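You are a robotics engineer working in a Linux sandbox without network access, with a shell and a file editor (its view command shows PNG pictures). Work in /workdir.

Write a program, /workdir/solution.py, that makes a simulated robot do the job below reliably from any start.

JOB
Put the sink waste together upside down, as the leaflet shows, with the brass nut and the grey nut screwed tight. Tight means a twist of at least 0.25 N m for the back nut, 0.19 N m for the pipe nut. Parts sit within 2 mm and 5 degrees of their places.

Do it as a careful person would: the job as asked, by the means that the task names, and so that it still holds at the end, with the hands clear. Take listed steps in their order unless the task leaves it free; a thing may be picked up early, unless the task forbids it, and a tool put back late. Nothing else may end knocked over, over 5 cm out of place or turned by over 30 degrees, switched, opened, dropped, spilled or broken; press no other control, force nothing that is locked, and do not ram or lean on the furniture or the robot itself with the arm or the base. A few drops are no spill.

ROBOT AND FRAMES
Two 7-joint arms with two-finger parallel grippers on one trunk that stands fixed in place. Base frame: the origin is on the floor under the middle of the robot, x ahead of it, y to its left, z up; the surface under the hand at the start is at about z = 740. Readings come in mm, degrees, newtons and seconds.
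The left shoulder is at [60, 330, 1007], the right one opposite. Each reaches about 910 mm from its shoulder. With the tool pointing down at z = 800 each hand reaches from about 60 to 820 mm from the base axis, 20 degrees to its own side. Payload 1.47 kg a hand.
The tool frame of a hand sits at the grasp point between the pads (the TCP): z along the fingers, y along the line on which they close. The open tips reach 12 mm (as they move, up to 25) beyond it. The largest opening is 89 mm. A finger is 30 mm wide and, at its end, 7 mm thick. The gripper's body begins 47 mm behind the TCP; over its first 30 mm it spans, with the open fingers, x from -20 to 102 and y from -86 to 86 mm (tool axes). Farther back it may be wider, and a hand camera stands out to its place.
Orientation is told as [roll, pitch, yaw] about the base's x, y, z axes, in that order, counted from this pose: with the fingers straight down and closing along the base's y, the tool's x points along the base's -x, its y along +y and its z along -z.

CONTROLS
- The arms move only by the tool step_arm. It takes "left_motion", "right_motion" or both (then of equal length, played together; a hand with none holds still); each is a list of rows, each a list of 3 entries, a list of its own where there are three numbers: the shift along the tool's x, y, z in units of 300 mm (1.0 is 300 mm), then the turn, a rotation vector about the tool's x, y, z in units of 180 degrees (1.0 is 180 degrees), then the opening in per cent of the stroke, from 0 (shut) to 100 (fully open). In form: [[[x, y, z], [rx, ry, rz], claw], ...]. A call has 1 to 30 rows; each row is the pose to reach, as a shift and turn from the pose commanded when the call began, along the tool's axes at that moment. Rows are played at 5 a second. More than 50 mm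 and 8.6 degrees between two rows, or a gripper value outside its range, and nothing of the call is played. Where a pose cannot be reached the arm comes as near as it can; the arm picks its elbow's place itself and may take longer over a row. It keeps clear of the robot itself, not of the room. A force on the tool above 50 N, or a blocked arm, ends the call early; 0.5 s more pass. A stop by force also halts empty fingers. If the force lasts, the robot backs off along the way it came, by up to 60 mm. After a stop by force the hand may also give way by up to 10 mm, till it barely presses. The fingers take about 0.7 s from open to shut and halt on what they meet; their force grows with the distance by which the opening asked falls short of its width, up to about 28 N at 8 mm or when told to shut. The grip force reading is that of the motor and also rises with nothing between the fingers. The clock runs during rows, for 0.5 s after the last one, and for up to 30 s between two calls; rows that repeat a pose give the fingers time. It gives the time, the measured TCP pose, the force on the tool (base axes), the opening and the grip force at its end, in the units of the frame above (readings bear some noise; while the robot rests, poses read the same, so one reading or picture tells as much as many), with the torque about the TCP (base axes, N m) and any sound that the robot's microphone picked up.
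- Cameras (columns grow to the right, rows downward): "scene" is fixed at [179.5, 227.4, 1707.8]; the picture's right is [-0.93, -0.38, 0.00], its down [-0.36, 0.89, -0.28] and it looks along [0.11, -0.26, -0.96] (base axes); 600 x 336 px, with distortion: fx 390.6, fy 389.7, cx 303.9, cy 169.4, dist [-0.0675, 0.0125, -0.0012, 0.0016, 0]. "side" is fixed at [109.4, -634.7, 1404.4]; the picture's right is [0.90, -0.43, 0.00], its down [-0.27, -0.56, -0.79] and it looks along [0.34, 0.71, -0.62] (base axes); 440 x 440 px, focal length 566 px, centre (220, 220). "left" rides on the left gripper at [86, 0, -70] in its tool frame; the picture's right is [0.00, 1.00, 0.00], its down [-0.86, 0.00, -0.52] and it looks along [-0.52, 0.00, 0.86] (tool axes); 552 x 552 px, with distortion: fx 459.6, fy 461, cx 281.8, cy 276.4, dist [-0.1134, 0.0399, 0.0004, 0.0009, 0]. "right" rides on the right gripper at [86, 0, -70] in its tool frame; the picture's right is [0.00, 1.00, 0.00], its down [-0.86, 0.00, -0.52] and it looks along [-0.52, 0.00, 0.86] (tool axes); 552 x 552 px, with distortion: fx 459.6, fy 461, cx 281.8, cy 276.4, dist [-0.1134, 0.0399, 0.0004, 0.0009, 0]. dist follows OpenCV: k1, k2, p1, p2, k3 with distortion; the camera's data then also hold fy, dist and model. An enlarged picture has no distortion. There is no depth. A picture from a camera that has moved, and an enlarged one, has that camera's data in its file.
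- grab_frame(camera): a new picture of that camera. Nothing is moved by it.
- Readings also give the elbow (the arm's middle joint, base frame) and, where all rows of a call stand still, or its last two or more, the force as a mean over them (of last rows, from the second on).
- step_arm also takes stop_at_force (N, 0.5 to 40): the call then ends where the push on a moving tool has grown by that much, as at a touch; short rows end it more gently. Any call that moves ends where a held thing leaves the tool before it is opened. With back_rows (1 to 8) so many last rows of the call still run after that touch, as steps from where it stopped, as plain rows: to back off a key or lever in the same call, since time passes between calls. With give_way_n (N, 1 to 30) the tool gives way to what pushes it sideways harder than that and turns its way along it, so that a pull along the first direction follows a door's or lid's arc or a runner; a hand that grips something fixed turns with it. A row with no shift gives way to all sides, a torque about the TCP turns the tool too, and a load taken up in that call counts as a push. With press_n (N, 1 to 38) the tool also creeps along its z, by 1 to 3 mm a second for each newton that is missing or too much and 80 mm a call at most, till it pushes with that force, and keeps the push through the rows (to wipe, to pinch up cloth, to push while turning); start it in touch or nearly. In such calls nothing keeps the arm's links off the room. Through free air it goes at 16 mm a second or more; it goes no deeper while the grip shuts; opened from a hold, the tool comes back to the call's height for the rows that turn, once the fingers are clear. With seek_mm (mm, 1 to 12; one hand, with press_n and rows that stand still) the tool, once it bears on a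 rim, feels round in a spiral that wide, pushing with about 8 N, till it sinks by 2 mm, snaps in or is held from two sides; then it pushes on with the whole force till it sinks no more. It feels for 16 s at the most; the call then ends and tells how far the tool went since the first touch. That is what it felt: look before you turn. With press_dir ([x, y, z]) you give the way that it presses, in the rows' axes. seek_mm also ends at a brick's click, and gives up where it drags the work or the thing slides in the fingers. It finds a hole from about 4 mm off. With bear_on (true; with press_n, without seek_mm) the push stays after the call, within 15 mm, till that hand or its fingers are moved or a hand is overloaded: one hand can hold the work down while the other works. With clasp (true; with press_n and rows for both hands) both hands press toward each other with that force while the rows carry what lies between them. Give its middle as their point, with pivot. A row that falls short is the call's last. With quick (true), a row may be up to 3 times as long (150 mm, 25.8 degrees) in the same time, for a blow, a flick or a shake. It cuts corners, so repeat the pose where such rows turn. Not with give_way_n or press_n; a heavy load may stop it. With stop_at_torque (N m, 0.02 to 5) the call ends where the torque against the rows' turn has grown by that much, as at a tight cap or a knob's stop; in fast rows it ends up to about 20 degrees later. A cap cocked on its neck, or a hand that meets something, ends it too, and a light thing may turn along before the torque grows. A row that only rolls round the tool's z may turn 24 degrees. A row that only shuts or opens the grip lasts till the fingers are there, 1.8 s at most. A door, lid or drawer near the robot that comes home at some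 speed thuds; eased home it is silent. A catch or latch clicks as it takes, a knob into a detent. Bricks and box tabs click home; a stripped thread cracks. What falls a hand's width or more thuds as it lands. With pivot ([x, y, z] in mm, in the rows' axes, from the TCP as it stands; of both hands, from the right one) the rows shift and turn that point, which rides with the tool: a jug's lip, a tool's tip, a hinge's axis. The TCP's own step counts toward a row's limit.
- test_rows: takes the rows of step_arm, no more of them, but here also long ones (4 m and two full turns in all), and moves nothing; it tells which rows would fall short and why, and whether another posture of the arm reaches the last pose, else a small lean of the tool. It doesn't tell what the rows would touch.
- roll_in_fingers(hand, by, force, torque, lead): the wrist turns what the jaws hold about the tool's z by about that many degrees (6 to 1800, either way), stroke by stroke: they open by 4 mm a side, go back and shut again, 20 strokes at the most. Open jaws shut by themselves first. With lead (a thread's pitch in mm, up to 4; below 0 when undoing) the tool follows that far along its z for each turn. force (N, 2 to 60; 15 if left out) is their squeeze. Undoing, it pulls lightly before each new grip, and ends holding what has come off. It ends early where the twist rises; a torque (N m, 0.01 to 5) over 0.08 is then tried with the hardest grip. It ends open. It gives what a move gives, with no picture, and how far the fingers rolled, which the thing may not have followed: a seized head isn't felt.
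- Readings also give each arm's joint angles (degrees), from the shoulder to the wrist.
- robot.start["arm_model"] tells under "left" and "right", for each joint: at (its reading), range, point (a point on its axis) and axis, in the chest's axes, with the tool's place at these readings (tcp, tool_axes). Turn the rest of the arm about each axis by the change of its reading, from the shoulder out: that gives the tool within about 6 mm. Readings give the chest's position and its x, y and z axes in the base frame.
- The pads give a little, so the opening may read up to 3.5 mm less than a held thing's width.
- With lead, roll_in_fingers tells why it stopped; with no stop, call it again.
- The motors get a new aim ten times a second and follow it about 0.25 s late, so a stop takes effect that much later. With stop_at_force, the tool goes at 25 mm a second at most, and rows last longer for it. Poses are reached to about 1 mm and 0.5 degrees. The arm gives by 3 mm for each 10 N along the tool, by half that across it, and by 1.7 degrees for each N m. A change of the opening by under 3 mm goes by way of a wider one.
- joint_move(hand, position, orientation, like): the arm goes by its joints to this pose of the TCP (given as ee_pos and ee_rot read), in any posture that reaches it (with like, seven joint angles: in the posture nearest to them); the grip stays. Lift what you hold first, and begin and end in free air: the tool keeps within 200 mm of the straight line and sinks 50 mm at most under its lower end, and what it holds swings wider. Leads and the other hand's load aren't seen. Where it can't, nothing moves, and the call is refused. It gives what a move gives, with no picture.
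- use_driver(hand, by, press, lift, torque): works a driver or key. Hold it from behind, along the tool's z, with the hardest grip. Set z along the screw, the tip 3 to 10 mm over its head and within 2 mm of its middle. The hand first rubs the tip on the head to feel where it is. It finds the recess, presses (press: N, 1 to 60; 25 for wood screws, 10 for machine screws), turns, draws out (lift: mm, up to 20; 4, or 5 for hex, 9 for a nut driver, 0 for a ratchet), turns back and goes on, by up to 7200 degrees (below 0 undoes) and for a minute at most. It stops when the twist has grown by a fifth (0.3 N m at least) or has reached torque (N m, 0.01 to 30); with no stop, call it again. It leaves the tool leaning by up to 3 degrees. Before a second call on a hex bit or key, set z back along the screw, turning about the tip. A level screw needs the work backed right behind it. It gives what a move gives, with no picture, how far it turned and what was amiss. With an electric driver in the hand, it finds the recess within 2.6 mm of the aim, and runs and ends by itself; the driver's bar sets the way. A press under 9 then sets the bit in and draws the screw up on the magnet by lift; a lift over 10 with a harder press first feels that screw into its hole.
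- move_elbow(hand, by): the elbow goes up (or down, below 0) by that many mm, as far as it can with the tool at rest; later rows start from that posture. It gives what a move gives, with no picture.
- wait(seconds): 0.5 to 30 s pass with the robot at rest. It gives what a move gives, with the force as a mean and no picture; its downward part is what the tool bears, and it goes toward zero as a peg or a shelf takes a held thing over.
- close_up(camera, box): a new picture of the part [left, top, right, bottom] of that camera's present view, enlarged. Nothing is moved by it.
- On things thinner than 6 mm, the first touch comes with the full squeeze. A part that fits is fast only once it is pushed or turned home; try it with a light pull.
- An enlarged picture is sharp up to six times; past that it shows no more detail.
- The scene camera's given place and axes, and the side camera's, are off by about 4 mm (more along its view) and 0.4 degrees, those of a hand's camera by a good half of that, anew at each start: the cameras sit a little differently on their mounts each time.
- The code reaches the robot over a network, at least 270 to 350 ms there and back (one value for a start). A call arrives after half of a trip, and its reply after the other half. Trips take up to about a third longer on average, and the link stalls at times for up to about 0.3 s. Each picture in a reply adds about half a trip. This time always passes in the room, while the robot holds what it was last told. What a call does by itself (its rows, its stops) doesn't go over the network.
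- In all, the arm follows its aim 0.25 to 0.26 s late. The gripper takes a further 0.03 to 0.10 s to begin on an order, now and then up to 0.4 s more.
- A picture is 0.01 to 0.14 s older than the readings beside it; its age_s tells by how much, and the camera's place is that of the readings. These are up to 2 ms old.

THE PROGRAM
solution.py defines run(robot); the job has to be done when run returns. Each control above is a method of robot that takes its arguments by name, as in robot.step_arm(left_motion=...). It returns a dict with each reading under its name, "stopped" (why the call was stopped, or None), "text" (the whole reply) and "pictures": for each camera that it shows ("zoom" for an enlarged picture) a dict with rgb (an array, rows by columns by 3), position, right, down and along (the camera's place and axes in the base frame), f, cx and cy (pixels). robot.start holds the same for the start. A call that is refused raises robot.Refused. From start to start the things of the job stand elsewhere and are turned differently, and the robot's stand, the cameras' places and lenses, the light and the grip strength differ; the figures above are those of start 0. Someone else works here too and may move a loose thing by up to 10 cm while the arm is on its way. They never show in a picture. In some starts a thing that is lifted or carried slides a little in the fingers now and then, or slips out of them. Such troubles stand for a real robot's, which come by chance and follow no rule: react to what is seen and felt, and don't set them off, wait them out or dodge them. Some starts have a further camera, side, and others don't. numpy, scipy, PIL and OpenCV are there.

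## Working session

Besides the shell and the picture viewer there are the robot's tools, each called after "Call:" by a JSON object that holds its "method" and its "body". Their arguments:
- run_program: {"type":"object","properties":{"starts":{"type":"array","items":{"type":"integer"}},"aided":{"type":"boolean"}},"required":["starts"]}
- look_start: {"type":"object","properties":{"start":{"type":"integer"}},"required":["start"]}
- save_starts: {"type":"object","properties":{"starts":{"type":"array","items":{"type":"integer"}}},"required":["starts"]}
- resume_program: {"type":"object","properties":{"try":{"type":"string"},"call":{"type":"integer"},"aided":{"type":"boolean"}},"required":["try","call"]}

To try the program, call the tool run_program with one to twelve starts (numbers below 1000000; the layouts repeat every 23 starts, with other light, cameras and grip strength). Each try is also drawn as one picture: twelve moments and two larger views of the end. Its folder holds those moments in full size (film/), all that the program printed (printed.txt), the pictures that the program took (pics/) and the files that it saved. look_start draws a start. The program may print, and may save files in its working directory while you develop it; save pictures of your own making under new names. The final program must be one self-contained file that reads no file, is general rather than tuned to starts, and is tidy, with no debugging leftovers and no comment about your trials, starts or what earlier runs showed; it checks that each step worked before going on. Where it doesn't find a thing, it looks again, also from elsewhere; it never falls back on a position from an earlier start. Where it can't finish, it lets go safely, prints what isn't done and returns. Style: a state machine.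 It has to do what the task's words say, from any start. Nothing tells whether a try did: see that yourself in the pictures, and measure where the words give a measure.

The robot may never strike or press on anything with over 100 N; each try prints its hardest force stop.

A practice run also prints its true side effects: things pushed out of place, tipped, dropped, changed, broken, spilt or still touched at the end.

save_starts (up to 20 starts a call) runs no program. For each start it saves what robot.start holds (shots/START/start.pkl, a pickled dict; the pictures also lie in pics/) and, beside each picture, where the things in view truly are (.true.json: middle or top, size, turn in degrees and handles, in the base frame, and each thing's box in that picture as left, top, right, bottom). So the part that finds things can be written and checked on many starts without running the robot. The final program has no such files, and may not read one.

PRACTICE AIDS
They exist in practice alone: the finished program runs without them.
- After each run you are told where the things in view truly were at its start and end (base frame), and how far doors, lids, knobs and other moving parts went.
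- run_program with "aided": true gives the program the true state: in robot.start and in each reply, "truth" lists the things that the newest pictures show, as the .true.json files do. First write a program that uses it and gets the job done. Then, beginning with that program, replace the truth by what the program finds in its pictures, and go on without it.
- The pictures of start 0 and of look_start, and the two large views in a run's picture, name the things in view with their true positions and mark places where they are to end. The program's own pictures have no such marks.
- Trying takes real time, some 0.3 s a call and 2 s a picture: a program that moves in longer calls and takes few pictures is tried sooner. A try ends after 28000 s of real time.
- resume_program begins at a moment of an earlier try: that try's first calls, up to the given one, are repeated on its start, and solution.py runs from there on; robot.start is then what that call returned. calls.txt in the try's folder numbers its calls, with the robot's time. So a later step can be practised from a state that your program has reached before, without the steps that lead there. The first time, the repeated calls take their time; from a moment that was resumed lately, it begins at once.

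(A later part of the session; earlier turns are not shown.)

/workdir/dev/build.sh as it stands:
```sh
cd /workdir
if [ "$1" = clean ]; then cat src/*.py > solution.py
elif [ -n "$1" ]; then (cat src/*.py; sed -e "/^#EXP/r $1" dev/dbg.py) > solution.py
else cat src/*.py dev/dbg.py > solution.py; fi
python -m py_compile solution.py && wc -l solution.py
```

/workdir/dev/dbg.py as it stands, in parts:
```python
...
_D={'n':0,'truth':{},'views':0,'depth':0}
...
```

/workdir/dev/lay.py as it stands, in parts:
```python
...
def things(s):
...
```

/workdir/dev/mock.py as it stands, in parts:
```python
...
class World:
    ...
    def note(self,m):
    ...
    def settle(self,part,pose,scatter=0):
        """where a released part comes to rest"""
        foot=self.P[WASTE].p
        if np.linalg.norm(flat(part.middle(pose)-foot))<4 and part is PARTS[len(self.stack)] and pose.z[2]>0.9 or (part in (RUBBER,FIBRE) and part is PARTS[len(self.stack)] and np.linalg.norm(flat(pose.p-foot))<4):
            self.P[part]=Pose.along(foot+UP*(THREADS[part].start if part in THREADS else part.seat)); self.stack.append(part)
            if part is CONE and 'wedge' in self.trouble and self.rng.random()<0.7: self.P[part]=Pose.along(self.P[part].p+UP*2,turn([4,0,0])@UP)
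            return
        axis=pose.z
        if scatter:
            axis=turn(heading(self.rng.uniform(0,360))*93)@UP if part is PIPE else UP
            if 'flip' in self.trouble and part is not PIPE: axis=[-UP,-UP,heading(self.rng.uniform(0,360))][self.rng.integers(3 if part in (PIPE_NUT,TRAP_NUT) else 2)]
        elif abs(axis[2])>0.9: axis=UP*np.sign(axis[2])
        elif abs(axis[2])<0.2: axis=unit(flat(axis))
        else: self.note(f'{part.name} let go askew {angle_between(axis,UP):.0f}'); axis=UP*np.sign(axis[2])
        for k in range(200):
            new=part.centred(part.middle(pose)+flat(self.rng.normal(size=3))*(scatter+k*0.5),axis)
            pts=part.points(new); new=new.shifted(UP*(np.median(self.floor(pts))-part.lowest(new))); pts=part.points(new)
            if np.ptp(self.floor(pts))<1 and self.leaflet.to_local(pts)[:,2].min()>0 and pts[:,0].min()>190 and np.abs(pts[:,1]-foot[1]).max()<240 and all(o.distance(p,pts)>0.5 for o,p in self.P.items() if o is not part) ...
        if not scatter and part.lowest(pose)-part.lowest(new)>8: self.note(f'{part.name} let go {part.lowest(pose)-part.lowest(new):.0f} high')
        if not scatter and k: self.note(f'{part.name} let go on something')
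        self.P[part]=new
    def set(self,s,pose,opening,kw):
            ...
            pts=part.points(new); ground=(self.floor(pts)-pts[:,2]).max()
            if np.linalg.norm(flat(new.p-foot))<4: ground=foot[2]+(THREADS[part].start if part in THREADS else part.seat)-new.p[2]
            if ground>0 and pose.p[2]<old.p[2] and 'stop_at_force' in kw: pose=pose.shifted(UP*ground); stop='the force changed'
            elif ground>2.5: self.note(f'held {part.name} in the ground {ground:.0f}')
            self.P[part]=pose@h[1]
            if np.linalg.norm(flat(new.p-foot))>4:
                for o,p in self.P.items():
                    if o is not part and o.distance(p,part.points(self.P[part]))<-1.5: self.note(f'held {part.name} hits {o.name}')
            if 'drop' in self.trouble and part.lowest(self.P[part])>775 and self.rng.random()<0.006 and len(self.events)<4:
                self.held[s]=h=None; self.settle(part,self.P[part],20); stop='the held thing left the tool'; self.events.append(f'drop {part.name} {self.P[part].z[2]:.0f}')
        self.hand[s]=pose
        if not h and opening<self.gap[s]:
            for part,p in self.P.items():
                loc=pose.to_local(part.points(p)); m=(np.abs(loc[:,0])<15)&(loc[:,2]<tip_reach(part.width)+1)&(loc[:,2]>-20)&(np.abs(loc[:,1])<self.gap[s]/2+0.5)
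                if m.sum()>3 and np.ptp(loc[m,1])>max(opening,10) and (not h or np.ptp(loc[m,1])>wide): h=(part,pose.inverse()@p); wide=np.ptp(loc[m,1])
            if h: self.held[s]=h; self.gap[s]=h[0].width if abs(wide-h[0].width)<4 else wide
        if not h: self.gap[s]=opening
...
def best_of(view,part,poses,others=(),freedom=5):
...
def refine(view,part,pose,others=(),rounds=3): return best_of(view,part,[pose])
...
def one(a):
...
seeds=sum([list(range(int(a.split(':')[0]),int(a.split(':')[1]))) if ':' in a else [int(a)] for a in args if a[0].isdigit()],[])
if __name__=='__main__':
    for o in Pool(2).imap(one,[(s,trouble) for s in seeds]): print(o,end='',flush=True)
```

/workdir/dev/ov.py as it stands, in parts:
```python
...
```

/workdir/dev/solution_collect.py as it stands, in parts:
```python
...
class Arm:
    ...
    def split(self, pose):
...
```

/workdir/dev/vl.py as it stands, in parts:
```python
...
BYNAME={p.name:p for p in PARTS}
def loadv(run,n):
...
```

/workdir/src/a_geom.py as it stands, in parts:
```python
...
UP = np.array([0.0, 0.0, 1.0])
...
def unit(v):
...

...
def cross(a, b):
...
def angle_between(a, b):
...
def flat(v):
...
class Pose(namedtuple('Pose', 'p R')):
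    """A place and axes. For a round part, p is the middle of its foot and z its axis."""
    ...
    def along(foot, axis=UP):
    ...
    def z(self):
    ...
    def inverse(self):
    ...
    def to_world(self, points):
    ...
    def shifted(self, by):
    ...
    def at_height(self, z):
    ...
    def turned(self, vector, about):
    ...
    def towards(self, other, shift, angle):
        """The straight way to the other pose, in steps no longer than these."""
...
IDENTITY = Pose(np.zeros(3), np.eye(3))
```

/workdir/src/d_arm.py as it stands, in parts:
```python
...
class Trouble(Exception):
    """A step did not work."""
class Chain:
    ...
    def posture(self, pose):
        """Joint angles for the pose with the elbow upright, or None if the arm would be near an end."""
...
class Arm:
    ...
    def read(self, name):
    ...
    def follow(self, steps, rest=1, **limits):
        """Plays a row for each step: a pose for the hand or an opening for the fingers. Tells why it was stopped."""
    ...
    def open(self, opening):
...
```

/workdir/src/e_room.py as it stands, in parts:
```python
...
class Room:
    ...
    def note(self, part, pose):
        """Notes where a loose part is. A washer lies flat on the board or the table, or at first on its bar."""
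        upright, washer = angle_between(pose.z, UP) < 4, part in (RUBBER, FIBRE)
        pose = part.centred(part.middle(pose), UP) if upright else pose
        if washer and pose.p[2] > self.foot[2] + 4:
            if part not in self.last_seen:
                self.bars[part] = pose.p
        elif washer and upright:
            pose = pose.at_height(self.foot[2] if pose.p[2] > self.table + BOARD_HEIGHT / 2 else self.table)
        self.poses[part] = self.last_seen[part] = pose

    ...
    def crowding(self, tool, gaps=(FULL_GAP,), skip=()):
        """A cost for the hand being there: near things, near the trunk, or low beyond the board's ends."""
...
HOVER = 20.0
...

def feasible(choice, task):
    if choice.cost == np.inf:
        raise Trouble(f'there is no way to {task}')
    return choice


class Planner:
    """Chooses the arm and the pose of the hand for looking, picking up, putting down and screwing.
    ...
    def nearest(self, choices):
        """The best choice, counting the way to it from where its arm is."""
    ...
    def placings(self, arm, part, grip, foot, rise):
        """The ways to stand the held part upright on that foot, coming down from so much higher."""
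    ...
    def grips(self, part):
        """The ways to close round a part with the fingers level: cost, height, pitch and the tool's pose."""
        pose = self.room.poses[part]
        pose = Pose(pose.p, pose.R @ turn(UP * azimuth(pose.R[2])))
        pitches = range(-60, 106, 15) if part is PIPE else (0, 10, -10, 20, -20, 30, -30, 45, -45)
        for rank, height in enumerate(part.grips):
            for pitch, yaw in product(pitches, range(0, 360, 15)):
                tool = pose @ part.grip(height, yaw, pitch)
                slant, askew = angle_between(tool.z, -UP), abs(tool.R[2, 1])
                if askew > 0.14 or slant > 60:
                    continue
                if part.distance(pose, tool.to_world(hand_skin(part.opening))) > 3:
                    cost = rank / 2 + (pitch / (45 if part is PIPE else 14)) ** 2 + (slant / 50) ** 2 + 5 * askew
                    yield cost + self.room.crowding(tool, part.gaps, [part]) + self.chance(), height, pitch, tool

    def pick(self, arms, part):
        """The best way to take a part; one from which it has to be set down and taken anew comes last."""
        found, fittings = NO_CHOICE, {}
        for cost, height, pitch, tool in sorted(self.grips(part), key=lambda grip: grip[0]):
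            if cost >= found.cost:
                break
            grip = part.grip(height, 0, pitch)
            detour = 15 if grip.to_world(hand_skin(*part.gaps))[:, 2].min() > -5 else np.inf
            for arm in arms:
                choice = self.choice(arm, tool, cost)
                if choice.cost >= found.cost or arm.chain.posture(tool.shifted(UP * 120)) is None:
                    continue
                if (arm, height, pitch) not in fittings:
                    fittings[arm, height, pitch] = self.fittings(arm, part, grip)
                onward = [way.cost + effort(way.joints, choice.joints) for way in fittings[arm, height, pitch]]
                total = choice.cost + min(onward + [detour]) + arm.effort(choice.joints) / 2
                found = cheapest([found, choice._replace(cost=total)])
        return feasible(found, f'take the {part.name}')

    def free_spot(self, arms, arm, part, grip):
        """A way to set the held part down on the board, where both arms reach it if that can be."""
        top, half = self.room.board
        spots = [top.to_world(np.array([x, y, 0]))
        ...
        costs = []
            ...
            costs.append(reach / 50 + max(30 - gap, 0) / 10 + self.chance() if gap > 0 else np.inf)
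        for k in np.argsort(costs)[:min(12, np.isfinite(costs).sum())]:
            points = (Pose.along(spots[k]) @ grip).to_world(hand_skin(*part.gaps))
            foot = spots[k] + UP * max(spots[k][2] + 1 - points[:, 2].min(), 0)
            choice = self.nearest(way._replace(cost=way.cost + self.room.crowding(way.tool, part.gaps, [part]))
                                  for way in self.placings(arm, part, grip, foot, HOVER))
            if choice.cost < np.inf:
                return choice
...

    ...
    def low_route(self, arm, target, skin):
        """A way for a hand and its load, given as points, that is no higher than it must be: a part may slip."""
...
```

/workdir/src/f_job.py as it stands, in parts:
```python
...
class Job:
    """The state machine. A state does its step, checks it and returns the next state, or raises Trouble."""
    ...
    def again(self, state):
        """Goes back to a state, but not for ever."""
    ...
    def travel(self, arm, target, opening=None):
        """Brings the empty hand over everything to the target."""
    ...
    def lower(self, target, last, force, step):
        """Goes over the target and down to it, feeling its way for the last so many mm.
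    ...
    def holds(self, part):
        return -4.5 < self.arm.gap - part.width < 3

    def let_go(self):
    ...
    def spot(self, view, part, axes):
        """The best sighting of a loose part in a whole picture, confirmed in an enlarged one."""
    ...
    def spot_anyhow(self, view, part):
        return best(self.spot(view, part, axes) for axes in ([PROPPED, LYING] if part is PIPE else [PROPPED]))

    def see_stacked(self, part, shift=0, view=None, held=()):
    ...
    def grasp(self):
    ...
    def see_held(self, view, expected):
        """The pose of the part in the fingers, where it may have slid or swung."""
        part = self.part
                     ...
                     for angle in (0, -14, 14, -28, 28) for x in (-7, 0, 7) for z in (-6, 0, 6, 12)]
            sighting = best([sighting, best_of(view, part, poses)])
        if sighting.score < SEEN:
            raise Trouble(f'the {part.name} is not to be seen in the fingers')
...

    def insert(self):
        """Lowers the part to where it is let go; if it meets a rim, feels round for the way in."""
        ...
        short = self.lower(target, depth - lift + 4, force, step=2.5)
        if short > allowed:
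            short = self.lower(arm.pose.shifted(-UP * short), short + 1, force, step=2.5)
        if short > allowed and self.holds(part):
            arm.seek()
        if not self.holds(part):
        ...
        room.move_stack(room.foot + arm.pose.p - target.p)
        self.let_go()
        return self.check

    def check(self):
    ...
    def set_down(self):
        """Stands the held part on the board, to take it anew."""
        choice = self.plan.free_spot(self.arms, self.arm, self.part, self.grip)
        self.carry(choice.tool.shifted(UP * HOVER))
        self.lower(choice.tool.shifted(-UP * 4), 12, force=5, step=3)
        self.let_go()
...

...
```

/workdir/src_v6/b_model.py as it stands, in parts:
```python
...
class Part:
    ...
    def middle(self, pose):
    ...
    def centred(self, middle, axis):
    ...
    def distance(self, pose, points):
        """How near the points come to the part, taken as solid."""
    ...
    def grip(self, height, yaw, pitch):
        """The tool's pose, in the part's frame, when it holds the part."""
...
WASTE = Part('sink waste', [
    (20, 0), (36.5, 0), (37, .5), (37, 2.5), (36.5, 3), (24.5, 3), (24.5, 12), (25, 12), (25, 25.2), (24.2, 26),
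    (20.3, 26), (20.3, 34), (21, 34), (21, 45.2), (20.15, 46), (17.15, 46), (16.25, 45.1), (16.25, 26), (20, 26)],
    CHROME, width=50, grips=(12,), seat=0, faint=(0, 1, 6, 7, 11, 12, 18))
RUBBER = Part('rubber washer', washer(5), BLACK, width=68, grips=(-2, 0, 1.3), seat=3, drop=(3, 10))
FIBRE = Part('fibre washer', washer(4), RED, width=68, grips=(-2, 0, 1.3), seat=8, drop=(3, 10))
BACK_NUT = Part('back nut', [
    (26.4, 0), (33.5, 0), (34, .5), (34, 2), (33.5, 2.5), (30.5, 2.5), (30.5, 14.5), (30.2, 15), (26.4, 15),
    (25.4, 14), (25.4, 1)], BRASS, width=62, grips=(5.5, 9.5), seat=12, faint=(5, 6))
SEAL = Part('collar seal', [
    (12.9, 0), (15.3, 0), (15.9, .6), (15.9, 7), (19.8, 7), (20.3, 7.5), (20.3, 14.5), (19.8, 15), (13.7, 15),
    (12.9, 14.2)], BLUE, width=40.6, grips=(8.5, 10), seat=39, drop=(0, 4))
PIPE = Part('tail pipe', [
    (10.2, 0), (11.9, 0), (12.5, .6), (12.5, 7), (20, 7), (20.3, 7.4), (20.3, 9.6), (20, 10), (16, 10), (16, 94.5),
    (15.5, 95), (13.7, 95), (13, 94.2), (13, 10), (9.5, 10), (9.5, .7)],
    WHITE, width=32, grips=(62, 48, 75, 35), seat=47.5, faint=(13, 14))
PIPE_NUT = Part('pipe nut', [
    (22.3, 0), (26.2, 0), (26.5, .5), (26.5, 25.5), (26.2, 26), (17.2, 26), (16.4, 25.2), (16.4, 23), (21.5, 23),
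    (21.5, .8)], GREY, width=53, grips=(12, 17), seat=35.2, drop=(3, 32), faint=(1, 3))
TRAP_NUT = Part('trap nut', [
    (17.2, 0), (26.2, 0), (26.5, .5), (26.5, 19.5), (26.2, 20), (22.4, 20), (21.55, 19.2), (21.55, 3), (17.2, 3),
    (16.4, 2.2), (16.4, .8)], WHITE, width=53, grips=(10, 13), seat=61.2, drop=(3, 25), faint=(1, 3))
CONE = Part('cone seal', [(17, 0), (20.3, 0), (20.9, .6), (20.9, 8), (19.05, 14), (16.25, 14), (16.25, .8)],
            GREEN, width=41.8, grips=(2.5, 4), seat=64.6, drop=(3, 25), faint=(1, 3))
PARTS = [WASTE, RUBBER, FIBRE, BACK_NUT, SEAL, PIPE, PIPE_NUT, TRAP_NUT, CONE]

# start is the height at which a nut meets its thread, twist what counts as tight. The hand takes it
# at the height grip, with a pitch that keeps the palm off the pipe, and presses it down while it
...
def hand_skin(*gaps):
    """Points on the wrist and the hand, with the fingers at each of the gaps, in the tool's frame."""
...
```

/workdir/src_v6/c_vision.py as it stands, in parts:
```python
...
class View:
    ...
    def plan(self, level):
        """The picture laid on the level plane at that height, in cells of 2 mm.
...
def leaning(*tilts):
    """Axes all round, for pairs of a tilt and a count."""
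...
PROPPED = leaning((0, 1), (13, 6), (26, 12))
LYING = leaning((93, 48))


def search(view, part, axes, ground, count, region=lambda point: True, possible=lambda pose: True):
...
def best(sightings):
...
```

```bash
cd /workdir; cat /tmp/m/drop2.txt | cut -c1-300
```

```text
== 0 L0 ok t725 cpu64 approaches 12 setdowns 0 ['move pipe nut', 'drop tail pipe -0', 'move cone seal', 'move trap nut'] 
     Setback: the right hand was stopped on its way
== 1 L1 ok t644 cpu44 approaches 10 setdowns 0 ['move rubber washer', 'move rubber washer', 'move rubber washer'] 
== 2 L2 ok t650 cpu44 approaches 9 setdowns 0 ['move cone seal', 'drop trap nut 1', 'move cone seal', 'move cone seal'] [('insert', 'left hand hits trap nut')]
     Setback: the trap nut has left the fingers
== 3 L3 FAIL t220 cpu25 approaches 12 setdowns 0 ['move rubber washer'] 
     Setback: there is no way to take the rubber washer
     Setback: there is no way to take the rubber washer
     Setback: there is no way to take the rubber washer
     Setback: there is no way to take the rubber washer
     Setback: there is no way to take the rubber washer
     Setback: there is no way to take the rubber washer
     Setback: there is no way to take the rubber washer
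     Setback: there is no way to take the rubber washer
     Setback: there is no way to take the rubber washer
     Setback: there is no way to take the rubber washer
     Setback: there is no way to take the rubber washer
     Not done: the rubber washer is not on; the fibre washer is not on; the back nut is not on; the collar seal is not on; the tail pipe is not on; the pipe nut is not on; the trap nut is not on; the cone seal is not on; the back nut is not tight; the pipe nut is not tight
== 4 L4 ok t711 cpu56 approaches 10 setdowns 0 ['drop fibre washer 1', 'move cone seal', 'drop collar seal 1', 'move cone seal'] [('insert', 'right hand hits sink waste')]
     Setback: the left hand was stopped on its way
== 5 L5 ok t693 cpu58 approaches 11 setdowns 0 ['drop rubber washer 1', 'move trap nut', 'move cone seal'] 
     Setback: the left hand was stopped on its way
== 6 L6 ok t674 cpu56 approaches 9 setdowns 0 ['move cone seal', 'drop trap nut 1'] [('insert', 'right hand hits trap nut')]
     Setback: the trap nut has left the fingers
== 7 L7 FAIL t453 cpu45 approaches 17 setdowns 0 ['move rubber washer', 'drop back nut 1', 'drop tail pipe -0'] 
     Setback: the left hand was stopped on its way
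     Setback: the right hand was stopped on its way
     Setback: there is no way to take the tail pipe
     Setback: there is no way to take the tail pipe
     Setback: there is no way to take the tail pipe
     Setback: there is no way to take the tail pipe
     Setback: there is no way to take the tail pipe
     Setback: there is no way to take the tail pipe
     Setback: there is no way to take the tail pipe
     Setback: there is no way to take the tail pipe
     Setback: there is no way to take the tail pipe
     Setback: there is no way to take the tail pipe
     Not done: the tail pipe is not on; the pipe nut is not on; the trap nut is not on; the cone seal is not on; the pipe nut is not tight
== 8 L8 ok t652 cpu48 approaches 9 setdowns 0 ['move cone seal', 'drop cone seal 1'] [('insert', 'left hand hits tail pipe')]
     Setback: the cone seal has left the fingers
== 9 L9 ok t695 cpu60 approaches 12 setdowns 0 ['move pipe nut', 'move pipe nut', 'move trap nut', 'move trap nut'] 
== 10 L10 ok t728 cpu61 approaches 12 setdowns 0 ['drop back nut 1', 'drop tail pipe -0', 'drop cone seal 1', 'move cone seal'] [('insert', 'left hand hits back nut')]
     Setback: the back nut has left the fingers
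     Setback: the left hand was stopped on its way
     Setback: the left hand was stopped on its way
== 11 L11 ok t660 cpu53 approaches 9 setdowns 0 ['move fibre washer', 'drop cone seal 1'] 
     Setback: the cone seal has left the fingers
== 12 L12 ok t649 cpu57 approaches 10 setdowns 0 ['drop back nut 1', 'move tail pipe'] 
     Setback: the left hand was stopped on its way
== 13 L13 ok t696 cpu54 approaches 10 setdowns 0 ['drop back nut 1', 'drop tail pipe 1', 'drop pipe nut 1', 'move trap nut'] [('insert', 'left hand hits back nut')]
     Setback: the back nut has left the fingers
     Setback: the left hand was stopped on its way
== 14 L14 ok t743 cpu56 approaches 12 setdowns 0 ['drop rubber washer 1', 'move trap nut', 'drop fibre washer 1', 'drop fibre washer 1'] 
     Setback: the left hand was stopped on its way
     Setback: the right hand was stopped on its way
     Setback: the right hand was stopped on its way
== 15 L15 ok t687 cpu53 approaches 10 setdowns 0 ['drop collar seal 1', 'move pipe nut', 'move pipe nut', 'drop trap nut 1'] 
     Setback: the right hand was stopped on its way
     Setback: the left hand was stopped on its way
== 16 L16 ok t702 cpu59 approaches 12 setdowns 0 ['move rubber washer', 'drop rubber washer 1', 'move trap nut', 'move tail pipe'] [('grasp', 'left hand hits trap nut')]
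     Setback: the left hand was stopped on its way
== 17 L17 ok t660 cpu67 approaches 11 setdowns 0 ['move tail pipe', 'move tail pipe', 'move trap nut', 'move cone seal'] 
== 18 L18 ok t620 cpu39 approaches 9 setdowns 0 ['drop back nut 1', 'move cone seal'] 
     Setback: the left hand was stopped on its way
== 19 L19 ok t632 cpu56 approaches 9 setdowns 0 ['move pipe nut'] 
== 20 L20 ok t673 cpu45 approaches 10 setdowns 0 ['drop rubber washer 1', 'move cone seal'] 
     Setback: the left hand was stopped on its way
== 21 L21 ok t653 cpu47 approaches 9 setdowns 0 ['drop pipe nut 1', 'move cone seal', 'move cone seal', 'move cone seal'] 
     Setback: the pipe nut has left the fingers
== 22 L22 ok t712 cpu56 approaches 11 setdowns 0 ['move fibre washer', 'drop fibre washer 1', 'drop tail pipe -0', 'move pipe nut'] [('grasp', 'held collar seal in the ground 7')]
     Setback: the right hand was stopped on its way
     Setback: the right hand was stopped on its way
```

```bash
cd /workdir; export OMP_NUM_THREADS=1; cat > /tmp/m/dbg1.py <<'E'
import sys
seed=int(sys.argv[1]); sys.argv=['x']
src=open('/workdir/dev/mock.py').read().replace("if __name__=='__main__':","if 0:")
exec(src)
_p=Planner.pick
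def pick(self,arms,part):
    try: return _p(self,arms,part)
    except Trouble:
        pickle.dump(dict(poses={p.name:tuple(q) for p,q in self.room.poses.items()},stack=[p.name for p in self.room.stack],board=(tuple(self.room.board.top),self.room.board.half),bars={p.name:b for p,b in self.room.bars.items()},leaflet=tuple(self.room.leaflet),part=part.name),open(f'/tmp/m/fail{seed}.pkl','wb'))
        sys.stderr.write(str([(p.name,p.middle(q).round(1),q.z.round(2)) for p,q in self.room.poses.items()])+str(self.room.bars.values())+str(self.room.board)+'\n')
        gs=sorted(self.grips(part),key=lambda g:g[0]); sys.stderr.write(f'{len(gs)} grips, finite {sum(g[0]<np.inf for g in gs)}\n')
        for g in gs[:12]: sys.stderr.write(f'{g[:3]} {g[3].p} {g[3].z.round(2)} {[a.chain.posture(g[3]) is not None for a in arms]} {[a.chain.posture(g[3].shifted(UP*120)) is not None for a in arms]}\n')
        raise KeyboardInterrupt
Planner.pick=pick
print(one((seed,'drop,move,wedge')))
E
python /tmp/m/dbg1.py 3 > /tmp/m/o3.txt 2>&1 & python /tmp/m/dbg1.py 7 > /tmp/m/o7.txt 2>&1; wait; cat /tmp/m/o3.txt /tmp/m/o7.txt | cut -c1-1500
```

```text
[('sink waste', array([ 580.1, -109.7,  770.9]), array([0., 0., 1.])), ('fibre washer', array([535.2,  75.2, 758.3]), array([0., 0., 1.])), ('collar seal', array([473. , -37.6, 753.2]), array([-0.4,  0. ,  0.9])), ('pipe nut', array([ 466.7, -141.2,  758. ]), array([-0.2,  0. ,  1. ])), ('back nut', array([625.2, -13.1, 754.9]), array([0., 0., 1.])), ('trap nut', array([ 670.2, -110.7,  758. ]), array([0., 0., 1.])), ('cone seal', array([ 694.8, -301.9,  752. ]), array([0.2, 0. , 1. ])), ('tail pipe', array([ 490.6, -299. ,  795.3]), array([0., 0., 1.])), ('rubber washer', array([721.5,  21.9, 742.4]), array([0., 0., 1.]))]dict_values([array([535.2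,  75.2, 756.3]), array([630.1,  75.8, 755.9])])Block(top=Pose(p=array([ 580., -110.,  748.]), R=array([[1., 0., 0.],
       [0., 1., 0.],
       [0., 0., 1.]])), half=array([100., 240.]))
648 grips, finite 3
(np.float64(1.981504636664276), 1.3, 0) [721.5  21.9 759.7] [ 0.  0. -1.] [False, False] [False, False]
(np.float64(4.467496106123159), 1.3, 0) [721.5  21.9 759.7] [ 0.  0. -1.] [False, False] [False, False]
(np.float64(5.078059342947406), 1.3, 0) [721.5  21.9 759.7] [ 0.  0. -1.] [False, False] [False, False]
(np.float64(inf), -2, 0) [721.5  21.9 756.4] [ 0.  0. -1.] [False, False] [False, False]
(np.float64(inf), -2, 0) [721.5  21.9 756.4] [ 0.  0. -1.] [False, False] [False, False]
(np.float64(inf), -2, 0) [721.5  21.9 756.4] [ 0.  0. -1.] [False, False] [False, False]
(np.float64(inf), -2, 0) [721.5  21.9 756.4] [ 0.  0. -1.] [False, False] [False, False]
(np.float64(inf), -2, 0) [721.5  21.9 756.4] [ 0.  0. -1.] [False, False] [False, False]
(np.float64(inf), -2, 0) [721.5  21.9 756.4] [ 0.  0. -1.] [False, False] [False, False]
(np.float64(inf), -2, 0) [721.5  21.9 756.4] [ 0.  0. -1.] [False, False] [False, False]
(np.float64(inf), -2, 0) [721.5  21.9 756.4] [ 0.  0. -1.] [False, False] [False, False]
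(np.float64(inf), -2, 0) [721.5  21.9 756.4] [ 0.  0. -1.] [False, False] [False, False]
== 3 L3 FAIL t121 cpu12 approaches 2 setdowns 0 ['move rubber washer'] 
     ENDLESS

[('sink waste', array([429.8,  40. , 770.6]), array([0., 0., 1.])), ('cone seal', array([432.7, -78.9, 755.4]), array([0., 0., 1.])), ('trap nut', array([ 522. , -163.2,  758.1]), array([0., 0., 1.])), ('pipe nut', array([ 307.6, -121.7,  757.3]), array([-0.2,  0. ,  1. ])), ('rubber washer', array([429.8,  40. , 753.1]), array([0., 0., 1.])), ('fibre washer', array([429.8,  40. , 757.6]), array([0., 0., 1.])), ('back nut', array([429.8,  40. , 767.1]), array([0., 0., 1.])), ('collar seal', array([429.8,  40. , 794.1]), array([0., 0., 1.])), ('tail pipe', array([371.2,  38.8, 766.7]), array([ 0.2, -1. , -0.1]))]dict_values([array([385.3, 225.2, 756. ]), array([479.7, 225.1, 755.2])])Block(top=Pose(p=array([430.,  40., 748.]), R=array([[1., 0., 0.],
       [0., 1., 0.],
       [0., 0., 1.]])), half=array([100., 240.]))
28 grips, finite 0
(np.float64(inf), 62, -60) [377.2  12.1 778.9] [-0.1  0.5 -0.8] [False, True] [True, True]
(np.float64(inf), 62, -45) [378.3   7.3 777.3] [-0.2  0.7 -0.7] [False, True] [True, True]
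(np.float64(inf), 62, 45) [378.3   7.3 777.3] [-0.2  0.7 -0.7] [True, True] [True, True]
(np.float64(inf), 62, 60) [377.2  12.1 778.9] [-0.1  0.5 -0.8] [True, True] [True, True]
(np.float64(inf), 62, 75) [375.9  17.8 779.8] [-0.1  0.3 -0.9] [True, True] [True, True]
(np.float64(inf), 62, 90) [374.5  24.  780.3] [-0.   0.1 -1. ] [True, True] [True, True]
(np.float64(inf), 62, 105) [373.1  30.1 780.5] [ 0.1 -0.2 -1. ] [True, True] [True, True]
(np.float64(inf), 48, -60) [374.1  25.8 779.7] [-0.1  0.5 -0.8] [False, True] [True, True]
(np.float64(inf), 48, -45) [375.2  20.9 778. ] [-0.2  0.7 -0.7] [False, True] [True, True]
(np.float64(inf), 48, 45) [375.2  20.9 778. ] [-0.2  0.7 -0.7] [True, True] [True, True]
(np.float64(inf), 48, 60) [374.1  25.8 779.7] [-0.1  0.5 -0.8] [True, True] [True, True]
(np.float64(inf), 48, 75) [372.8  31.5 780.6] [-0.1  0.3 -0.9] [True, True] [True, True]
== 7 L7 FAIL t390 cpu33 approaches 8 setdowns 0 ['move rubber washer', 'drop back nut 1', 'drop tail pipe -0'] 
     Setback: the left hand was stopped on its way
     Setback: the right hand was stopped on its way
     ENDLESS
```

```bash
cd /workdir; cat dev/vl.py dev/show.py; ls dev; cat dev/exp.py | head -60
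```

```text
import glob,pickle,time,sys
exec(''.join(open(f).read() for f in sorted(glob.glob('/workdir/src/[a-f]_*.py'))))
exec(open('/workdir/dev/ov.py').read())
np.set_printoptions(precision=1,suppress=True,linewidth=200)
BYNAME={p.name:p for p in PARTS}
def loadv(run,n):
    d=pickle.load(open(f'/workdir/runs/{run}/v{n:03d}.pkl','rb')); v=View.__new__(View)
    v.rgb=cv2.imdecode(d['rgb'],1); v.tones=np.sqrt(v.rgb.astype(np.float32)+4)*16
    v.camera=Pose(*d['camera']); v.hand=Pose(*d['hand']); v.fingers=d['fingers']; v.focal=d['focal']; v.centre=d['centre']; v.distortion=d['distortion']; v.plans={}
    v.truth=d['truth']; v.fits=[]
    try:
        f=open(f'/workdir/runs/{run}/v{n:03d}.fit','rb')
        while True: v.fits.append(pickle.load(f))
    except Exception: pass
    return v
def true_pose(v,part): return part.centred(np.array(v.truth[part.name]['centre'],float),UP)
import sys
exec(open('/workdir/dev/vl.py').read())
ims=[]
for a in sys.argv[2:]:
    run,n=a.split(':'); v=loadv(run,int(n))
    items=[(BYNAME[f[0]],Pose(*f[1])) for f in v.fits if f[1] is not None]
    raw=v.rgb.copy(); im=raw.copy()
    for part,pose in items:
        pts=part.sketch(pose,v.eye)[0]; pts=pts[v.shows(pts)]
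        for x,y in v.project(pts): cv2.circle(im,(int(round(x)),int(round(y))),1,(0,255,0),-1)
    both=np.vstack([cv2.resize(raw,(480,480),interpolation=cv2.INTER_AREA),cv2.resize(im,(480,480),interpolation=cv2.INTER_AREA)])
    cv2.putText(both,a,(5,20),0,0.6,(255,255,0),2); ims.append(both)
cv2.imwrite(sys.argv[1],np.hstack(ims)[...,::-1])
arm0.py
build.sh
col.pkl
col.py
collect.py
dbg.py
dump.py
e1.py
e2.py
e3.py
e4.py
e5.py
e6.py
e7.py
e8.py
ed.py
exp.py
explib.py
grid.py
k1.py
k2.py
k3.py
lay.py
lint.py
list.py
mock.py
mock0.log
model0.py
mont.py
mont2.py
mounts.pkl
nuts.py
ov.py
p1.py
p2.py
p3.py
p4.py
p5.py
prof.py
push.py
q1.py
rect.py
short.sh
show.py
slide.py
solution_collect.py
stiff.py
stiff2.py
t0.py
t1.py
t10.py
t2.py
t3.py
t3r.py
t4.py
t5.py
t6.py
t7.py
t8.py
t9.py
vis0.py
vl.py
vlib.py
def _rel(job,tag):
    job.link.robot.grab_frame(camera=job.arm.side); T=_D['truth']; n=T.get(job.part.name); w=T.get('sink waste')
    print('    REL',tag,job.part.name,n and (n['yaw'],n['centre']),w and w['yaw'],T.get('tail pipe',{}).get('yaw'),'rel',n and w and wrap(w['yaw']-n['yaw']),flush=True)
_twist=Job.twist
def _tw(self,angle,factor):
    if factor>1.4: _rel(self,'start')
    r=_twist(self,angle,factor); _rel(self,f'factor {factor} reached {r}'); return r
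Job.twist=_tw
```

```bash
cd /workdir; export OMP_NUM_THREADS=1; cat > /tmp/m/flipchk.py <<'E'
exec(open('/workdir/dev/vl.py').read())
import re,collections
res=collections.defaultdict(list)
for f in sorted(glob.glob('/workdir/runs/034*/printed.txt')):
    run=f.split('/')[-2]; st=None; done=set()
    for l in open(f):
        if l.startswith('STATE'): st=l.split()[1]
        m=re.match(r'\s+SEE v(\d+) ([a-z ]+) (\d\.\d\d)',l)
        if m and st in('survey','approach','align') and float(m[3])>0.5 and (m[1],m[2]) not in done:
            part=BYNAME[m[2]]; done.add((m[1],m[2]))
            if part not in (BACK_NUT,SEAL,PIPE_NUT,TRAP_NUT,CONE): continue
            v=loadv(run,int(m[1]))
            if st=='align' and v.fits[0][0]!=part.name: continue
            pose=Pose(*[x for x in v.fits if x[0]==part.name][0][1])
            a=refine(v,part,pose); b=refine(v,part,part.centred(part.middle(pose),-pose.z))
            res[st,part.name].append(a.score-b.score)
for k in sorted(res): print(k,np.array2string(np.sort(res[k]),precision=2))
E
time python /tmp/m/flipchk.py
```

```text
('align', 'back nut') [0.12 0.21 0.22 0.24 0.26 0.32 0.32 0.33 0.33 0.35 0.35 0.36]
('align', 'collar seal') [0.35 0.39 0.4  0.41 0.41 0.41 0.42 0.43 0.43 0.44 0.45 0.45 0.46]
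('align', 'cone seal') [0.32 0.37 0.41 0.41 0.42 0.42 0.43 0.45 0.46 0.47 0.51]
('align', 'pipe nut') [0.46 0.46 0.47 0.47 0.47 0.49 0.49 0.49 0.51 0.51 0.53 0.54]
('align', 'trap nut') [0.21 0.28 0.29 0.29 0.31 0.31 0.31 0.31 0.31 0.33 0.34]
('approach', 'back nut') [0.24 0.28 0.3  0.31 0.32 0.34 0.34 0.34 0.36 0.37 0.39 0.39 0.43]
('approach', 'collar seal') [0.34 0.36 0.41 0.44 0.45 0.47 0.47 0.47 0.47 0.47 0.47 0.49 0.5  0.51 0.54]
('approach', 'cone seal') [0.47 0.47 0.47 0.48 0.49 0.49 0.49 0.49 0.5  0.52 0.54 0.54]
('approach', 'pipe nut') [0.43 0.44 0.44 0.46 0.46 0.46 0.46 0.47 0.47 0.48 0.49 0.53]
('approach', 'trap nut') [0.17 0.18 0.24 0.24 0.24 0.26 0.26 0.27 0.27 0.28 0.28 0.29 0.3  0.32 0.35]
('survey', 'back nut') [0.1  0.22 0.23 0.27 0.28 0.28 0.28 0.28 0.29 0.29 0.29 0.3 ]
('survey', 'collar seal') [0.26 0.33 0.34 0.36 0.36 0.37 0.44 0.45 0.48 0.51 0.52 0.53]
('survey', 'cone seal') [0.35 0.39 0.4  0.42 0.42 0.42 0.43 0.46 0.46 0.48 0.48 0.5  0.5  0.5  0.5  0.5  0.51 0.51 0.52 0.53 0.55]
('survey', 'pipe nut') [0.43 0.46 0.46 0.46 0.46 0.47 0.48 0.48 0.48 0.48 0.49 0.5 ]
('survey', 'trap nut') [0.15 0.15 0.2  0.2  0.2  0.21 0.21 0.21 0.21 0.21 0.21 0.22 0.22 0.22 0.22 0.23 0.23 0.24 0.25 0.25 0.26]
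real	4m54.256s
user	4m52.023s
sys	0m0.408s
```

```bash
cd /workdir; python - <<'E'
import sys; sys.path.insert(0,'dev'); from ed import *
sub(B,"PARTS = [WASTE, RUBBER, FIBRE, BACK_NUT, SEAL, PIPE, PIPE_NUT, TRAP_NUT, CONE]\n","PARTS = [WASTE, RUBBER, FIBRE, BACK_NUT, SEAL, PIPE, PIPE_NUT, TRAP_NUT, CONE]\nWASHERS = RUBBER, FIBRE\n")
sub(C,"LYING = leaning((93, 48))\n","LYING = leaning((93, 48))\nOVERTURNED = [-axis for axis in PROPPED]\n")
sub(E_,"part in (RUBBER, FIBRE)\n","part in WASHERS\n")
sub(E_,'''def feasible(choice, task):''','''def stance(part, grip):
    """The pose in which a held part is let go over a floor at height 0: as near upright as the hand allows."""
    hand = grip.to_world(hand_skin(*part.gaps))
    for tilt in range(0, 181, 4):
        pose = IDENTITY.turned(unit(cross(grip.z, -UP)) * tilt, UP * part.height / 2)
        lowest = min(pose.to_world(hand)[:, 2].min() - 1.5, part.lowest(pose))
        if part.lowest(pose) - lowest < 7:
            break
    return pose.shifted(-UP * lowest)


def feasible(choice, task):''')
sub(E_,'''        pitches = range(-60, 106, 15) if part is PIPE else (0, 10, -10, 20, -20, 30, -30, 45, -45)
        for rank, height in enumerate(part.grips):
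''','''        heights = part.grips
        pitches = range(-60, 106, 15) if part is PIPE else (0, 10, -10, 20, -20, 30, -30, 45, -45)
        if pose.z[2] < -0.5:
            heights, pitches = (part.height - 16, part.height - 19), (-115, -125, -135)
        for rank, height in enumerate(heights):
''')
sub(E_,"askew > 0.14 or slant > 60","askew > 0.14 or slant > 68")
sub(E_,'''            detour = 15 if grip.to_world(hand_skin(*part.gaps))[:, 2].min() > -5 else np.inf
''','''            detour = 15 + angle_between(stance(part, grip).z, UP)
''')
sub(E_,'''        for k in np.argsort(costs)[:min(12, np.isfinite(costs).sum())]:
            points = (Pose.along(spots[k]) @ grip).to_world(hand_skin(*part.gaps))
            foot = spots[k] + UP * max(spots[k][2] + 1 - points[:, 2].min(), 0)
            choice = self.nearest(way._replace(cost=way.cost + self.room.crowding(way.tool, part.gaps, [part]))
                                  for way in self.placings(arm, part, grip, foot, HOVER))
''','''        for k in np.argsort(costs)[:min(12, np.isfinite(costs).sum())]:
            choice = self.nearest(way._replace(cost=way.cost + self.room.crowding(way.tool, part.gaps, [part]))
                                  for way in self.placings(arm, part, stance(part, grip) @ grip, spots[k], HOVER))
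''')
sub(F,"return -4.5 < self.arm.gap - part.width < 3","return part.width - 4.5 < self.arm.gap < 2 * part.radius + 3")
sub(F,'''        return best(self.spot(view, part, axes) for axes in ([PROPPED, LYING] if part is PIPE else [PROPPED]))
''','''        """The same for a part that may have fallen on its side or its head."""
        rests = [PROPPED] + [LYING] * (part not in WASHERS) + [OVERTURNED] * (part not in (*WASHERS, PIPE))
        return best(self.spot(view, part, axes) for axes in rests)
''')
sub(F,'''        """The pose of the part in the fingers, where it may have slid or swung."""''','''        """The pose of the part in the fingers, where it may have slid or swung, or be the wrong way up."""''')
sub(F,'''            sighting = best([sighting, best_of(view, part, poses)])
''','''            poses += [part.centred(part.middle(expected), -expected.z)] * (part not in WASHERS)
            sighting = best([sighting, best_of(view, part, poses)])
''')
sub(F,'''        """Stands the held part on the board, to take it anew."""''','''        """Puts the held part on the board, to take it anew. One that was on its head is tipped over by that."""''')
sub(F,'''        self.let_go()
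        return self.again(self.choose)''','''        self.let_go()
        del self.room.poses[self.part]
        return self.again(self.choose)''')
s=open('dev/mock.py').read()
s=s.replace("""        else: self.note(f'{part.name} let go askew {angle_between(axis,UP):.0f}'); axis=UP*np.sign(axis[2])""","""        else:
            a=angle_between(axis,UP); self.events.append(f'tipped {part.name} {a:.0f}')
            axis=unit(flat(axis)) if abs(a-90)<{PIPE_NUT:29,TRAP_NUT:18,PIPE:70}.get(part,12) else UP*np.sign(axis[2])""")
s=s.replace("if not scatter and part.lowest(pose)-part.lowest(new)>8","if not scatter and part.lowest(pose)-part.lowest(new)>8.5")
open('dev/mock.py','w').write(s)
E
cat > /tmp/m/st.py <<'E'
exec(open('/workdir/dev/vl.py').read())
for part in PARTS[1:]:
    for h,p in [(part.grips[0],0),(part.grips[0],45),(part.grips[0],-45),(part.height-16,-115),(part.height-16,-125),(part.height-19,-115)]:
        g=part.grip(h,0,p); s=stance(part,g)
        o=part.centred(UP*part.height/2,-UP)
        print(part.name,h,p,'tilt %.0f drop %.1f'%(angle_between(s.z,UP),part.lowest(s)),'low when overturned %.1f'%(o@g).to_world(hand_skin(*part.gaps))[:,2].min() if p<-100 else '', 'dist %.1f'%part.distance(IDENTITY,g.to_world(hand_skin(part.opening))))
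E
python /tmp/m/st.py
```

```text
rubber washer -2 0 tilt 0 drop 3.5  dist 8.3
rubber washer -2 45 tilt 12 drop 6.0  dist 8.0
rubber washer -2 -45 tilt 12 drop 6.0  dist 8.0
rubber washer -11.0 -115 tilt 68 drop 1.2 low when overturned 2.0 dist 8.1
rubber washer -11.0 -125 tilt 76 drop 1.8 low when overturned 3.3 dist 8.5
rubber washer -14.0 -115 tilt 68 drop 2.3 low when overturned 5.0 dist 8.1
fibre washer -2 0 tilt 0 drop 3.5  dist 8.3
fibre washer -2 45 tilt 12 drop 6.0  dist 8.0
fibre washer -2 -45 tilt 12 drop 6.0  dist 8.0
fibre washer -12.0 -115 tilt 68 drop 1.6 low when overturned 2.0 dist 8.1
fibre washer -12.0 -125 tilt 76 drop 2.1 low when overturned 3.3 dist 8.5
fibre washer -15.0 -115 tilt 68 drop 2.7 low when overturned 5.0 dist 8.1
back nut 5.5 0 tilt 0 drop 0.0  dist 7.5
back nut 5.5 45 tilt 0 drop 7.0  dist 5.0
back nut 5.5 -45 tilt 4 drop 4.2  dist 5.0
back nut -1.0 -115 tilt 64 drop 6.8 low when overturned 2.0 dist 5.0
back nut -1.0 -125 tilt 76 drop 0.0 low when overturned 3.3 dist 5.0
back nut -4.0 -115 tilt 68 drop 0.0 low when overturned 5.0 dist 5.0
collar seal 8.5 0 tilt 0 drop 0.0  dist 8.5
collar seal 8.5 45 tilt 0 drop 4.0  dist 8.0
collar seal 8.5 -45 tilt 0 drop 4.0  dist 8.0
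collar seal -1.0 -115 tilt 72 drop 3.2 low when overturned 2.0 dist 8.0
collar seal -1.0 -125 tilt 80 drop 0.6 low when overturned 3.3 dist 8.1
collar seal -4.0 -115 tilt 72 drop 4.1 low when overturned 5.0 dist 8.0
tail pipe 62 0 tilt 0 drop 0.0  dist 8.5
tail pipe 62 45 tilt 0 drop 0.0  dist 8.0
tail pipe 62 -45 tilt 0 drop 0.0  dist 8.0
tail pipe 79.0 -115 tilt 48 drop 6.9 low when overturned 2.0 dist 8.0
tail pipe 79.0 -125 tilt 64 drop 6.7 low when overturned 3.3 dist 8.1
tail pipe 76.0 -115 tilt 52 drop 3.1 low when overturned 5.0 dist 8.0
pipe nut 12 0 tilt 0 drop 0.0  dist 8.4
pipe nut 12 45 tilt 0 drop 0.5  dist 8.0
pipe nut 12 -45 tilt 0 drop 1.7  dist 8.0
pipe nut 10.0 -115 tilt 68 drop 0.0 low when overturned 2.0 dist 8.0
pipe nut 10.0 -125 tilt 76 drop 1.8 low when overturned 3.3 dist 8.0
pipe nut 7.0 -115 tilt 68 drop 0.0 low when overturned 5.0 dist 8.0
trap nut 10 0 tilt 0 drop 0.0  dist 8.4
trap nut 10 45 tilt 0 drop 2.5  dist 8.0
trap nut 10 -45 tilt 0 drop 3.7  dist 8.0
trap nut 4.0 -115 tilt 68 drop 0.2 low when overturned 2.0 dist 8.0
trap nut 4.0 -125 tilt 76 drop 3.3 low when overturned 3.3 dist 8.0
trap nut 1.0 -115 tilt 68 drop 1.4 low when overturned 5.0 dist 8.0
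cone seal 2.5 0 tilt 0 drop 0.0  dist 8.5
cone seal 2.5 45 tilt 8 drop 6.2  dist 8.0
cone seal 2.5 -45 tilt 8 drop 6.2  dist 8.0
cone seal -2.0 -115 tilt 68 drop 6.6 low when overturned 2.0 dist 8.0
cone seal -2.0 -125 tilt 80 drop 0.0 low when overturned 3.3 dist 8.0
cone seal -5.0 -115 tilt 72 drop 1.7 low when overturned 5.0 dist 8.0
```

```bash
cd /workdir; python - <<'E'
import sys; sys.path.insert(0,'dev'); from ed import *
sub(F,"self.lower(choice.tool.shifted(-UP * 4), 12, force=5, step=3)","self.lower(choice.tool.shifted(-UP), 12, force=5, step=3)")
s=open('dev/mock.py').read()
s=s.replace("self.rng.random()<0.006 and","self.rng.random()<(0.02 if 'flip' in self.trouble and part not in (RUBBER,FIBRE,PIPE) else 0.004) and")
open('dev/mock.py','w').write(s)
E
export OMP_NUM_THREADS=1; time timeout 570 python dev/mock.py -t drop,flip 0:12 | cut -c1-330
```

```text
== 0 L0 FAIL t520 cpu52 approaches 18 setdowns 1 ['drop collar seal -1', 'tipped collar seal 72', 'drop pipe nut 0'] 
     Setback: the right hand was stopped on its way
     Setback: the right hand was stopped on its way
     Setback: there is no way to take the pipe nut
     Setback: there is no way to take the pipe nut
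     Setback: there is no way to take the pipe nut
     Setback: there is no way to take the pipe nut
     Setback: there is no way to take the pipe nut
     Setback: there is no way to take the pipe nut
     Setback: there is no way to take the pipe nut
     Setback: there is no way to take the pipe nut
     Setback: there is no way to take the pipe nut
     Setback: there is no way to take the pipe nut
     Not done: the pipe nut is not on; the trap nut is not on; the cone seal is not on; the pipe nut is not tight
== 1 L1 ok t705 cpu48 approaches 10 setdowns 1 ['drop pipe nut 1', 'drop trap nut -1', 'tipped trap nut 68', 'drop trap nut 1'] [('insert', 'right hand hits trap nut')]
     Setback: the pipe nut has left the fingers
     Setback: the right hand was stopped on its way
     Setback: the trap nut has left the fingers
== 2 L2 ok t635 cpu41 approaches 8 setdowns 0 ['drop pipe nut 1', 'drop trap nut 1'] 
     Setback: the pipe nut has left the fingers
     Setback: the trap nut has left the fingers
== 3 L3 ok t802 cpu68 approaches 13 setdowns 3 ['drop back nut -1', 'drop back nut -1', 'tipped back nut 64', 'drop back nut -1', 'tipped back nut 64'] 
     Setback: the right hand was stopped on its way
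     Setback: the right hand was stopped on its way
     Setback: the right hand was stopped on its way
== 4 L4 ok t808 cpu60 approaches 13 setdowns 2 ['drop fibre washer -1', 'drop fibre washer -1', 'drop back nut -1', 'drop back nut -1', 'tipped back nut 64'] 
     Setback: the left hand was stopped on its way
     Setback: the left hand was stopped on its way
     Setback: the left hand was stopped on its way
     Setback: the right hand was stopped on its way
== 5 L5 ok t663 cpu52 approaches 9 setdowns 0 ['drop rubber washer -1', 'drop back nut 1', 'drop collar seal 1', 'drop pipe nut 1'] [('insert', 'left hand hits back nut')]
     Setback: the left hand was stopped on its way
     Setback: the back nut has left the fingers
     Setback: the left hand was stopped on its way
     Setback: the pipe nut has left the fingers
== 6 L6 ok t764 cpu65 approaches 12 setdowns 2 ['drop back nut -1', 'tipped back nut 64', 'drop back nut -1', 'tipped back nut 64'] 
     Setback: the right hand was stopped on its way
     Setback: the right hand was stopped on its way
== 7 L7 ok t659 cpu53 approaches 8 setdowns 0 ['drop trap nut 1', 'drop cone seal 1'] [('insert', 'left hand hits trap nut')]
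     Setback: the trap nut has left the fingers
     Setback: the cone seal has left the fingers
== 8 L8 ok t683 cpu55 approaches 10 setdowns 1 ['drop cone seal -1', 'tipped cone seal 68', 'drop cone seal 1'] 
     Setback: the left hand was stopped on its way
     Setback: the left hand was stopped on its way
== 9 L9 ok t777 cpu71 approaches 12 setdowns 2 ['drop trap nut -0', 'drop trap nut -1', 'drop trap nut -1', 'tipped trap nut 68'] 
     Setback: the left hand was stopped on its way
     Setback: the left hand was stopped on its way
     Setback: the left hand was stopped on its way
== 10 L10 ok t719 cpu55 approaches 11 setdowns 1 ['drop back nut 1', 'drop tail pipe -0', 'drop pipe nut 1', 'drop cone seal -1', 'tipped cone seal 68'] [('insert', 'left hand hits back nut')]
     Setback: the back nut has left the fingers
     Setback: the left hand was stopped on its way
     Setback: the left hand was stopped on its way
     Setback: the left hand was stopped on its way
== 11 L11 ok t711 cpu50 approaches 10 setdowns 1 ['drop back nut -1', 'tipped back nut 64', 'drop collar seal 1', 'drop pipe nut 1'] 
     Setback: the right hand was stopped on its way
     Setback: the left hand was stopped on its way
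     Setback: the pipe nut has left the fingers
real	5m48.283s
user	10m48.476s
sys	0m0.766s
```

```bash
cd /workdir; python - <<'E'
import sys; sys.path.insert(0,'dev'); from ed import *
sub(E_,'''        heights = part.grips
        pitches = range(-60, 106, 15) if part is PIPE else (0, 10, -10, 20, -20, 30, -30, 45, -45)
        if pose.z[2] < -0.5:
            heights, pitches = (part.height - 16, part.height - 19), (-115, -125, -135)
''','''        heights, pitches = part.grips, (0, 10, -10, 20, -20, 30, -30, 45, -45)
        if pose.z[2] < -0.5:
            heights, pitches = (part.height - 16, part.height - 19), (-115, -125, -135)
        elif pose.z[2] < 0.5 or part is PIPE:
            pitches = range(-60, 106, 15)
''')
E
sed -i "s/'drop,move,wedge'/sys_t/; s/^seed=int(sys.argv\[1\]);/seed=int(sys.argv[1]); sys_t=sys.argv[2];/" /tmp/m/dbg1.py; export OMP_NUM_THREADS=1; python /tmp/m/dbg1.py 0 drop,flip 2>&1 | cut -c1-900
```

```text
== 0 L0 ok t739 cpu58 approaches 11 setdowns 1 ['drop collar seal -1', 'tipped collar seal 72', 'drop pipe nut 0', 'drop pipe nut 1'] [('insert', 'left hand hits pipe nut'), ('insert', 'left hand hits collar seal'), ('insert', 'left hand hits sink waste')]
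     Setback: the right hand was stopped on its way
     Setback: the right hand was stopped on its way
     Setback: the pipe nut has left the fingers
```

```bash
cd /workdir; python - <<'E'
import sys; sys.path.insert(0,'dev'); from ed import *
sub(F,'''        if short > allowed:
            short = self.lower(arm''','''        if short > allowed and self.holds(part):
            short = self.lower(arm''')
E
cat > dev/exp_drop.py <<'E'
CAP=1900
def _setup(job):
    rng=np.random.default_rng(int(abs(job.link.readings['left_ee_pos'][0]*1000+job.link.readings['right_ee_pos'][1]*77)))
    _D['rng']=rng; k=rng.permutation(8)
    _D['drop']=[PARTS[1+i] for i in k[:3]]
    _D['flip']=[p for p in (PARTS[1+i] for i in k[3:]) if p not in (RUBBER,FIBRE,PIPE)]
    _D['flips']=0
    print('EXP drops',[p.name for p in _D['drop']],'flips',[p.name for p in _D['flip']])
_carry=Job.carry
def _cr(self,target):
    arm,part=self.arm,self.part
    if part in _D['drop']:
        _D['drop'].remove(part)
        way=self.plan.low_route(arm,target,np.vstack([hand_skin(part.width),part.points(self.grip.inverse())]))
        rows=sum((a.towards(b,30,8) for a,b in zip([arm.aim]+way,way)),[])
        k=int(_D['rng'].integers(2,len(rows)+1))
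        arm.follow(rows[:k]); print('EXP DROP',part.name,'row',k,'of',len(rows),'height %.0f'%(part.lowest(arm.pose@self.grip.inverse())-748))
        arm.follow([part.opening],1); arm.follow([0],1)
        raise Trouble('dropped on purpose')
    return _carry(self,target)
Job.carry=_cr
_approach=Job.approach
def _ap(self):
    part,room=self.part,self.room; pose=room.poses[part]
    if part in _D['flip'] and _D['flips']<1 and pose.z[2]>0.999 and np.linalg.norm(flat(pose.p-room.foot))>40:
        _D['flip'].remove(part)
        pose=pose.at_height(room.foot[2] if pose.p[2]>room.table+4 else room.table)
        room.poses[part]=part.centred(part.middle(pose),-UP)
        try: choice=self.plan.pick(self.arms,part)
        except Trouble:
            print('EXP no way to flip',part.name); room.poses[part]=pose; return _approach(self)
        print('EXP FLIP',part.name); _D['flips']+=1
        self.travel(choice.arm,choice.tool.shifted(UP*45),part.opening); self.tool=choice.tool; self.grasp()
        return self.set_down
    return _approach(self)
Job.approach=_ap
E
sh dev/build.sh dev/exp_drop.py; python dev/lint.py
```

```text
1868 solution.py
UNDEFINED self in top
UNDEFINED pose in top
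unused globals ['run']
unknown attributes ['R', '_replace', 'p', 'pitch', 'score']
unused attributes ['__getattr__', '__init__', '__matmul__', 'g', 'way']
long lines [1778, 1785, 1791, 1801, 1802, 1810, 1812, 1829, 1843]
```

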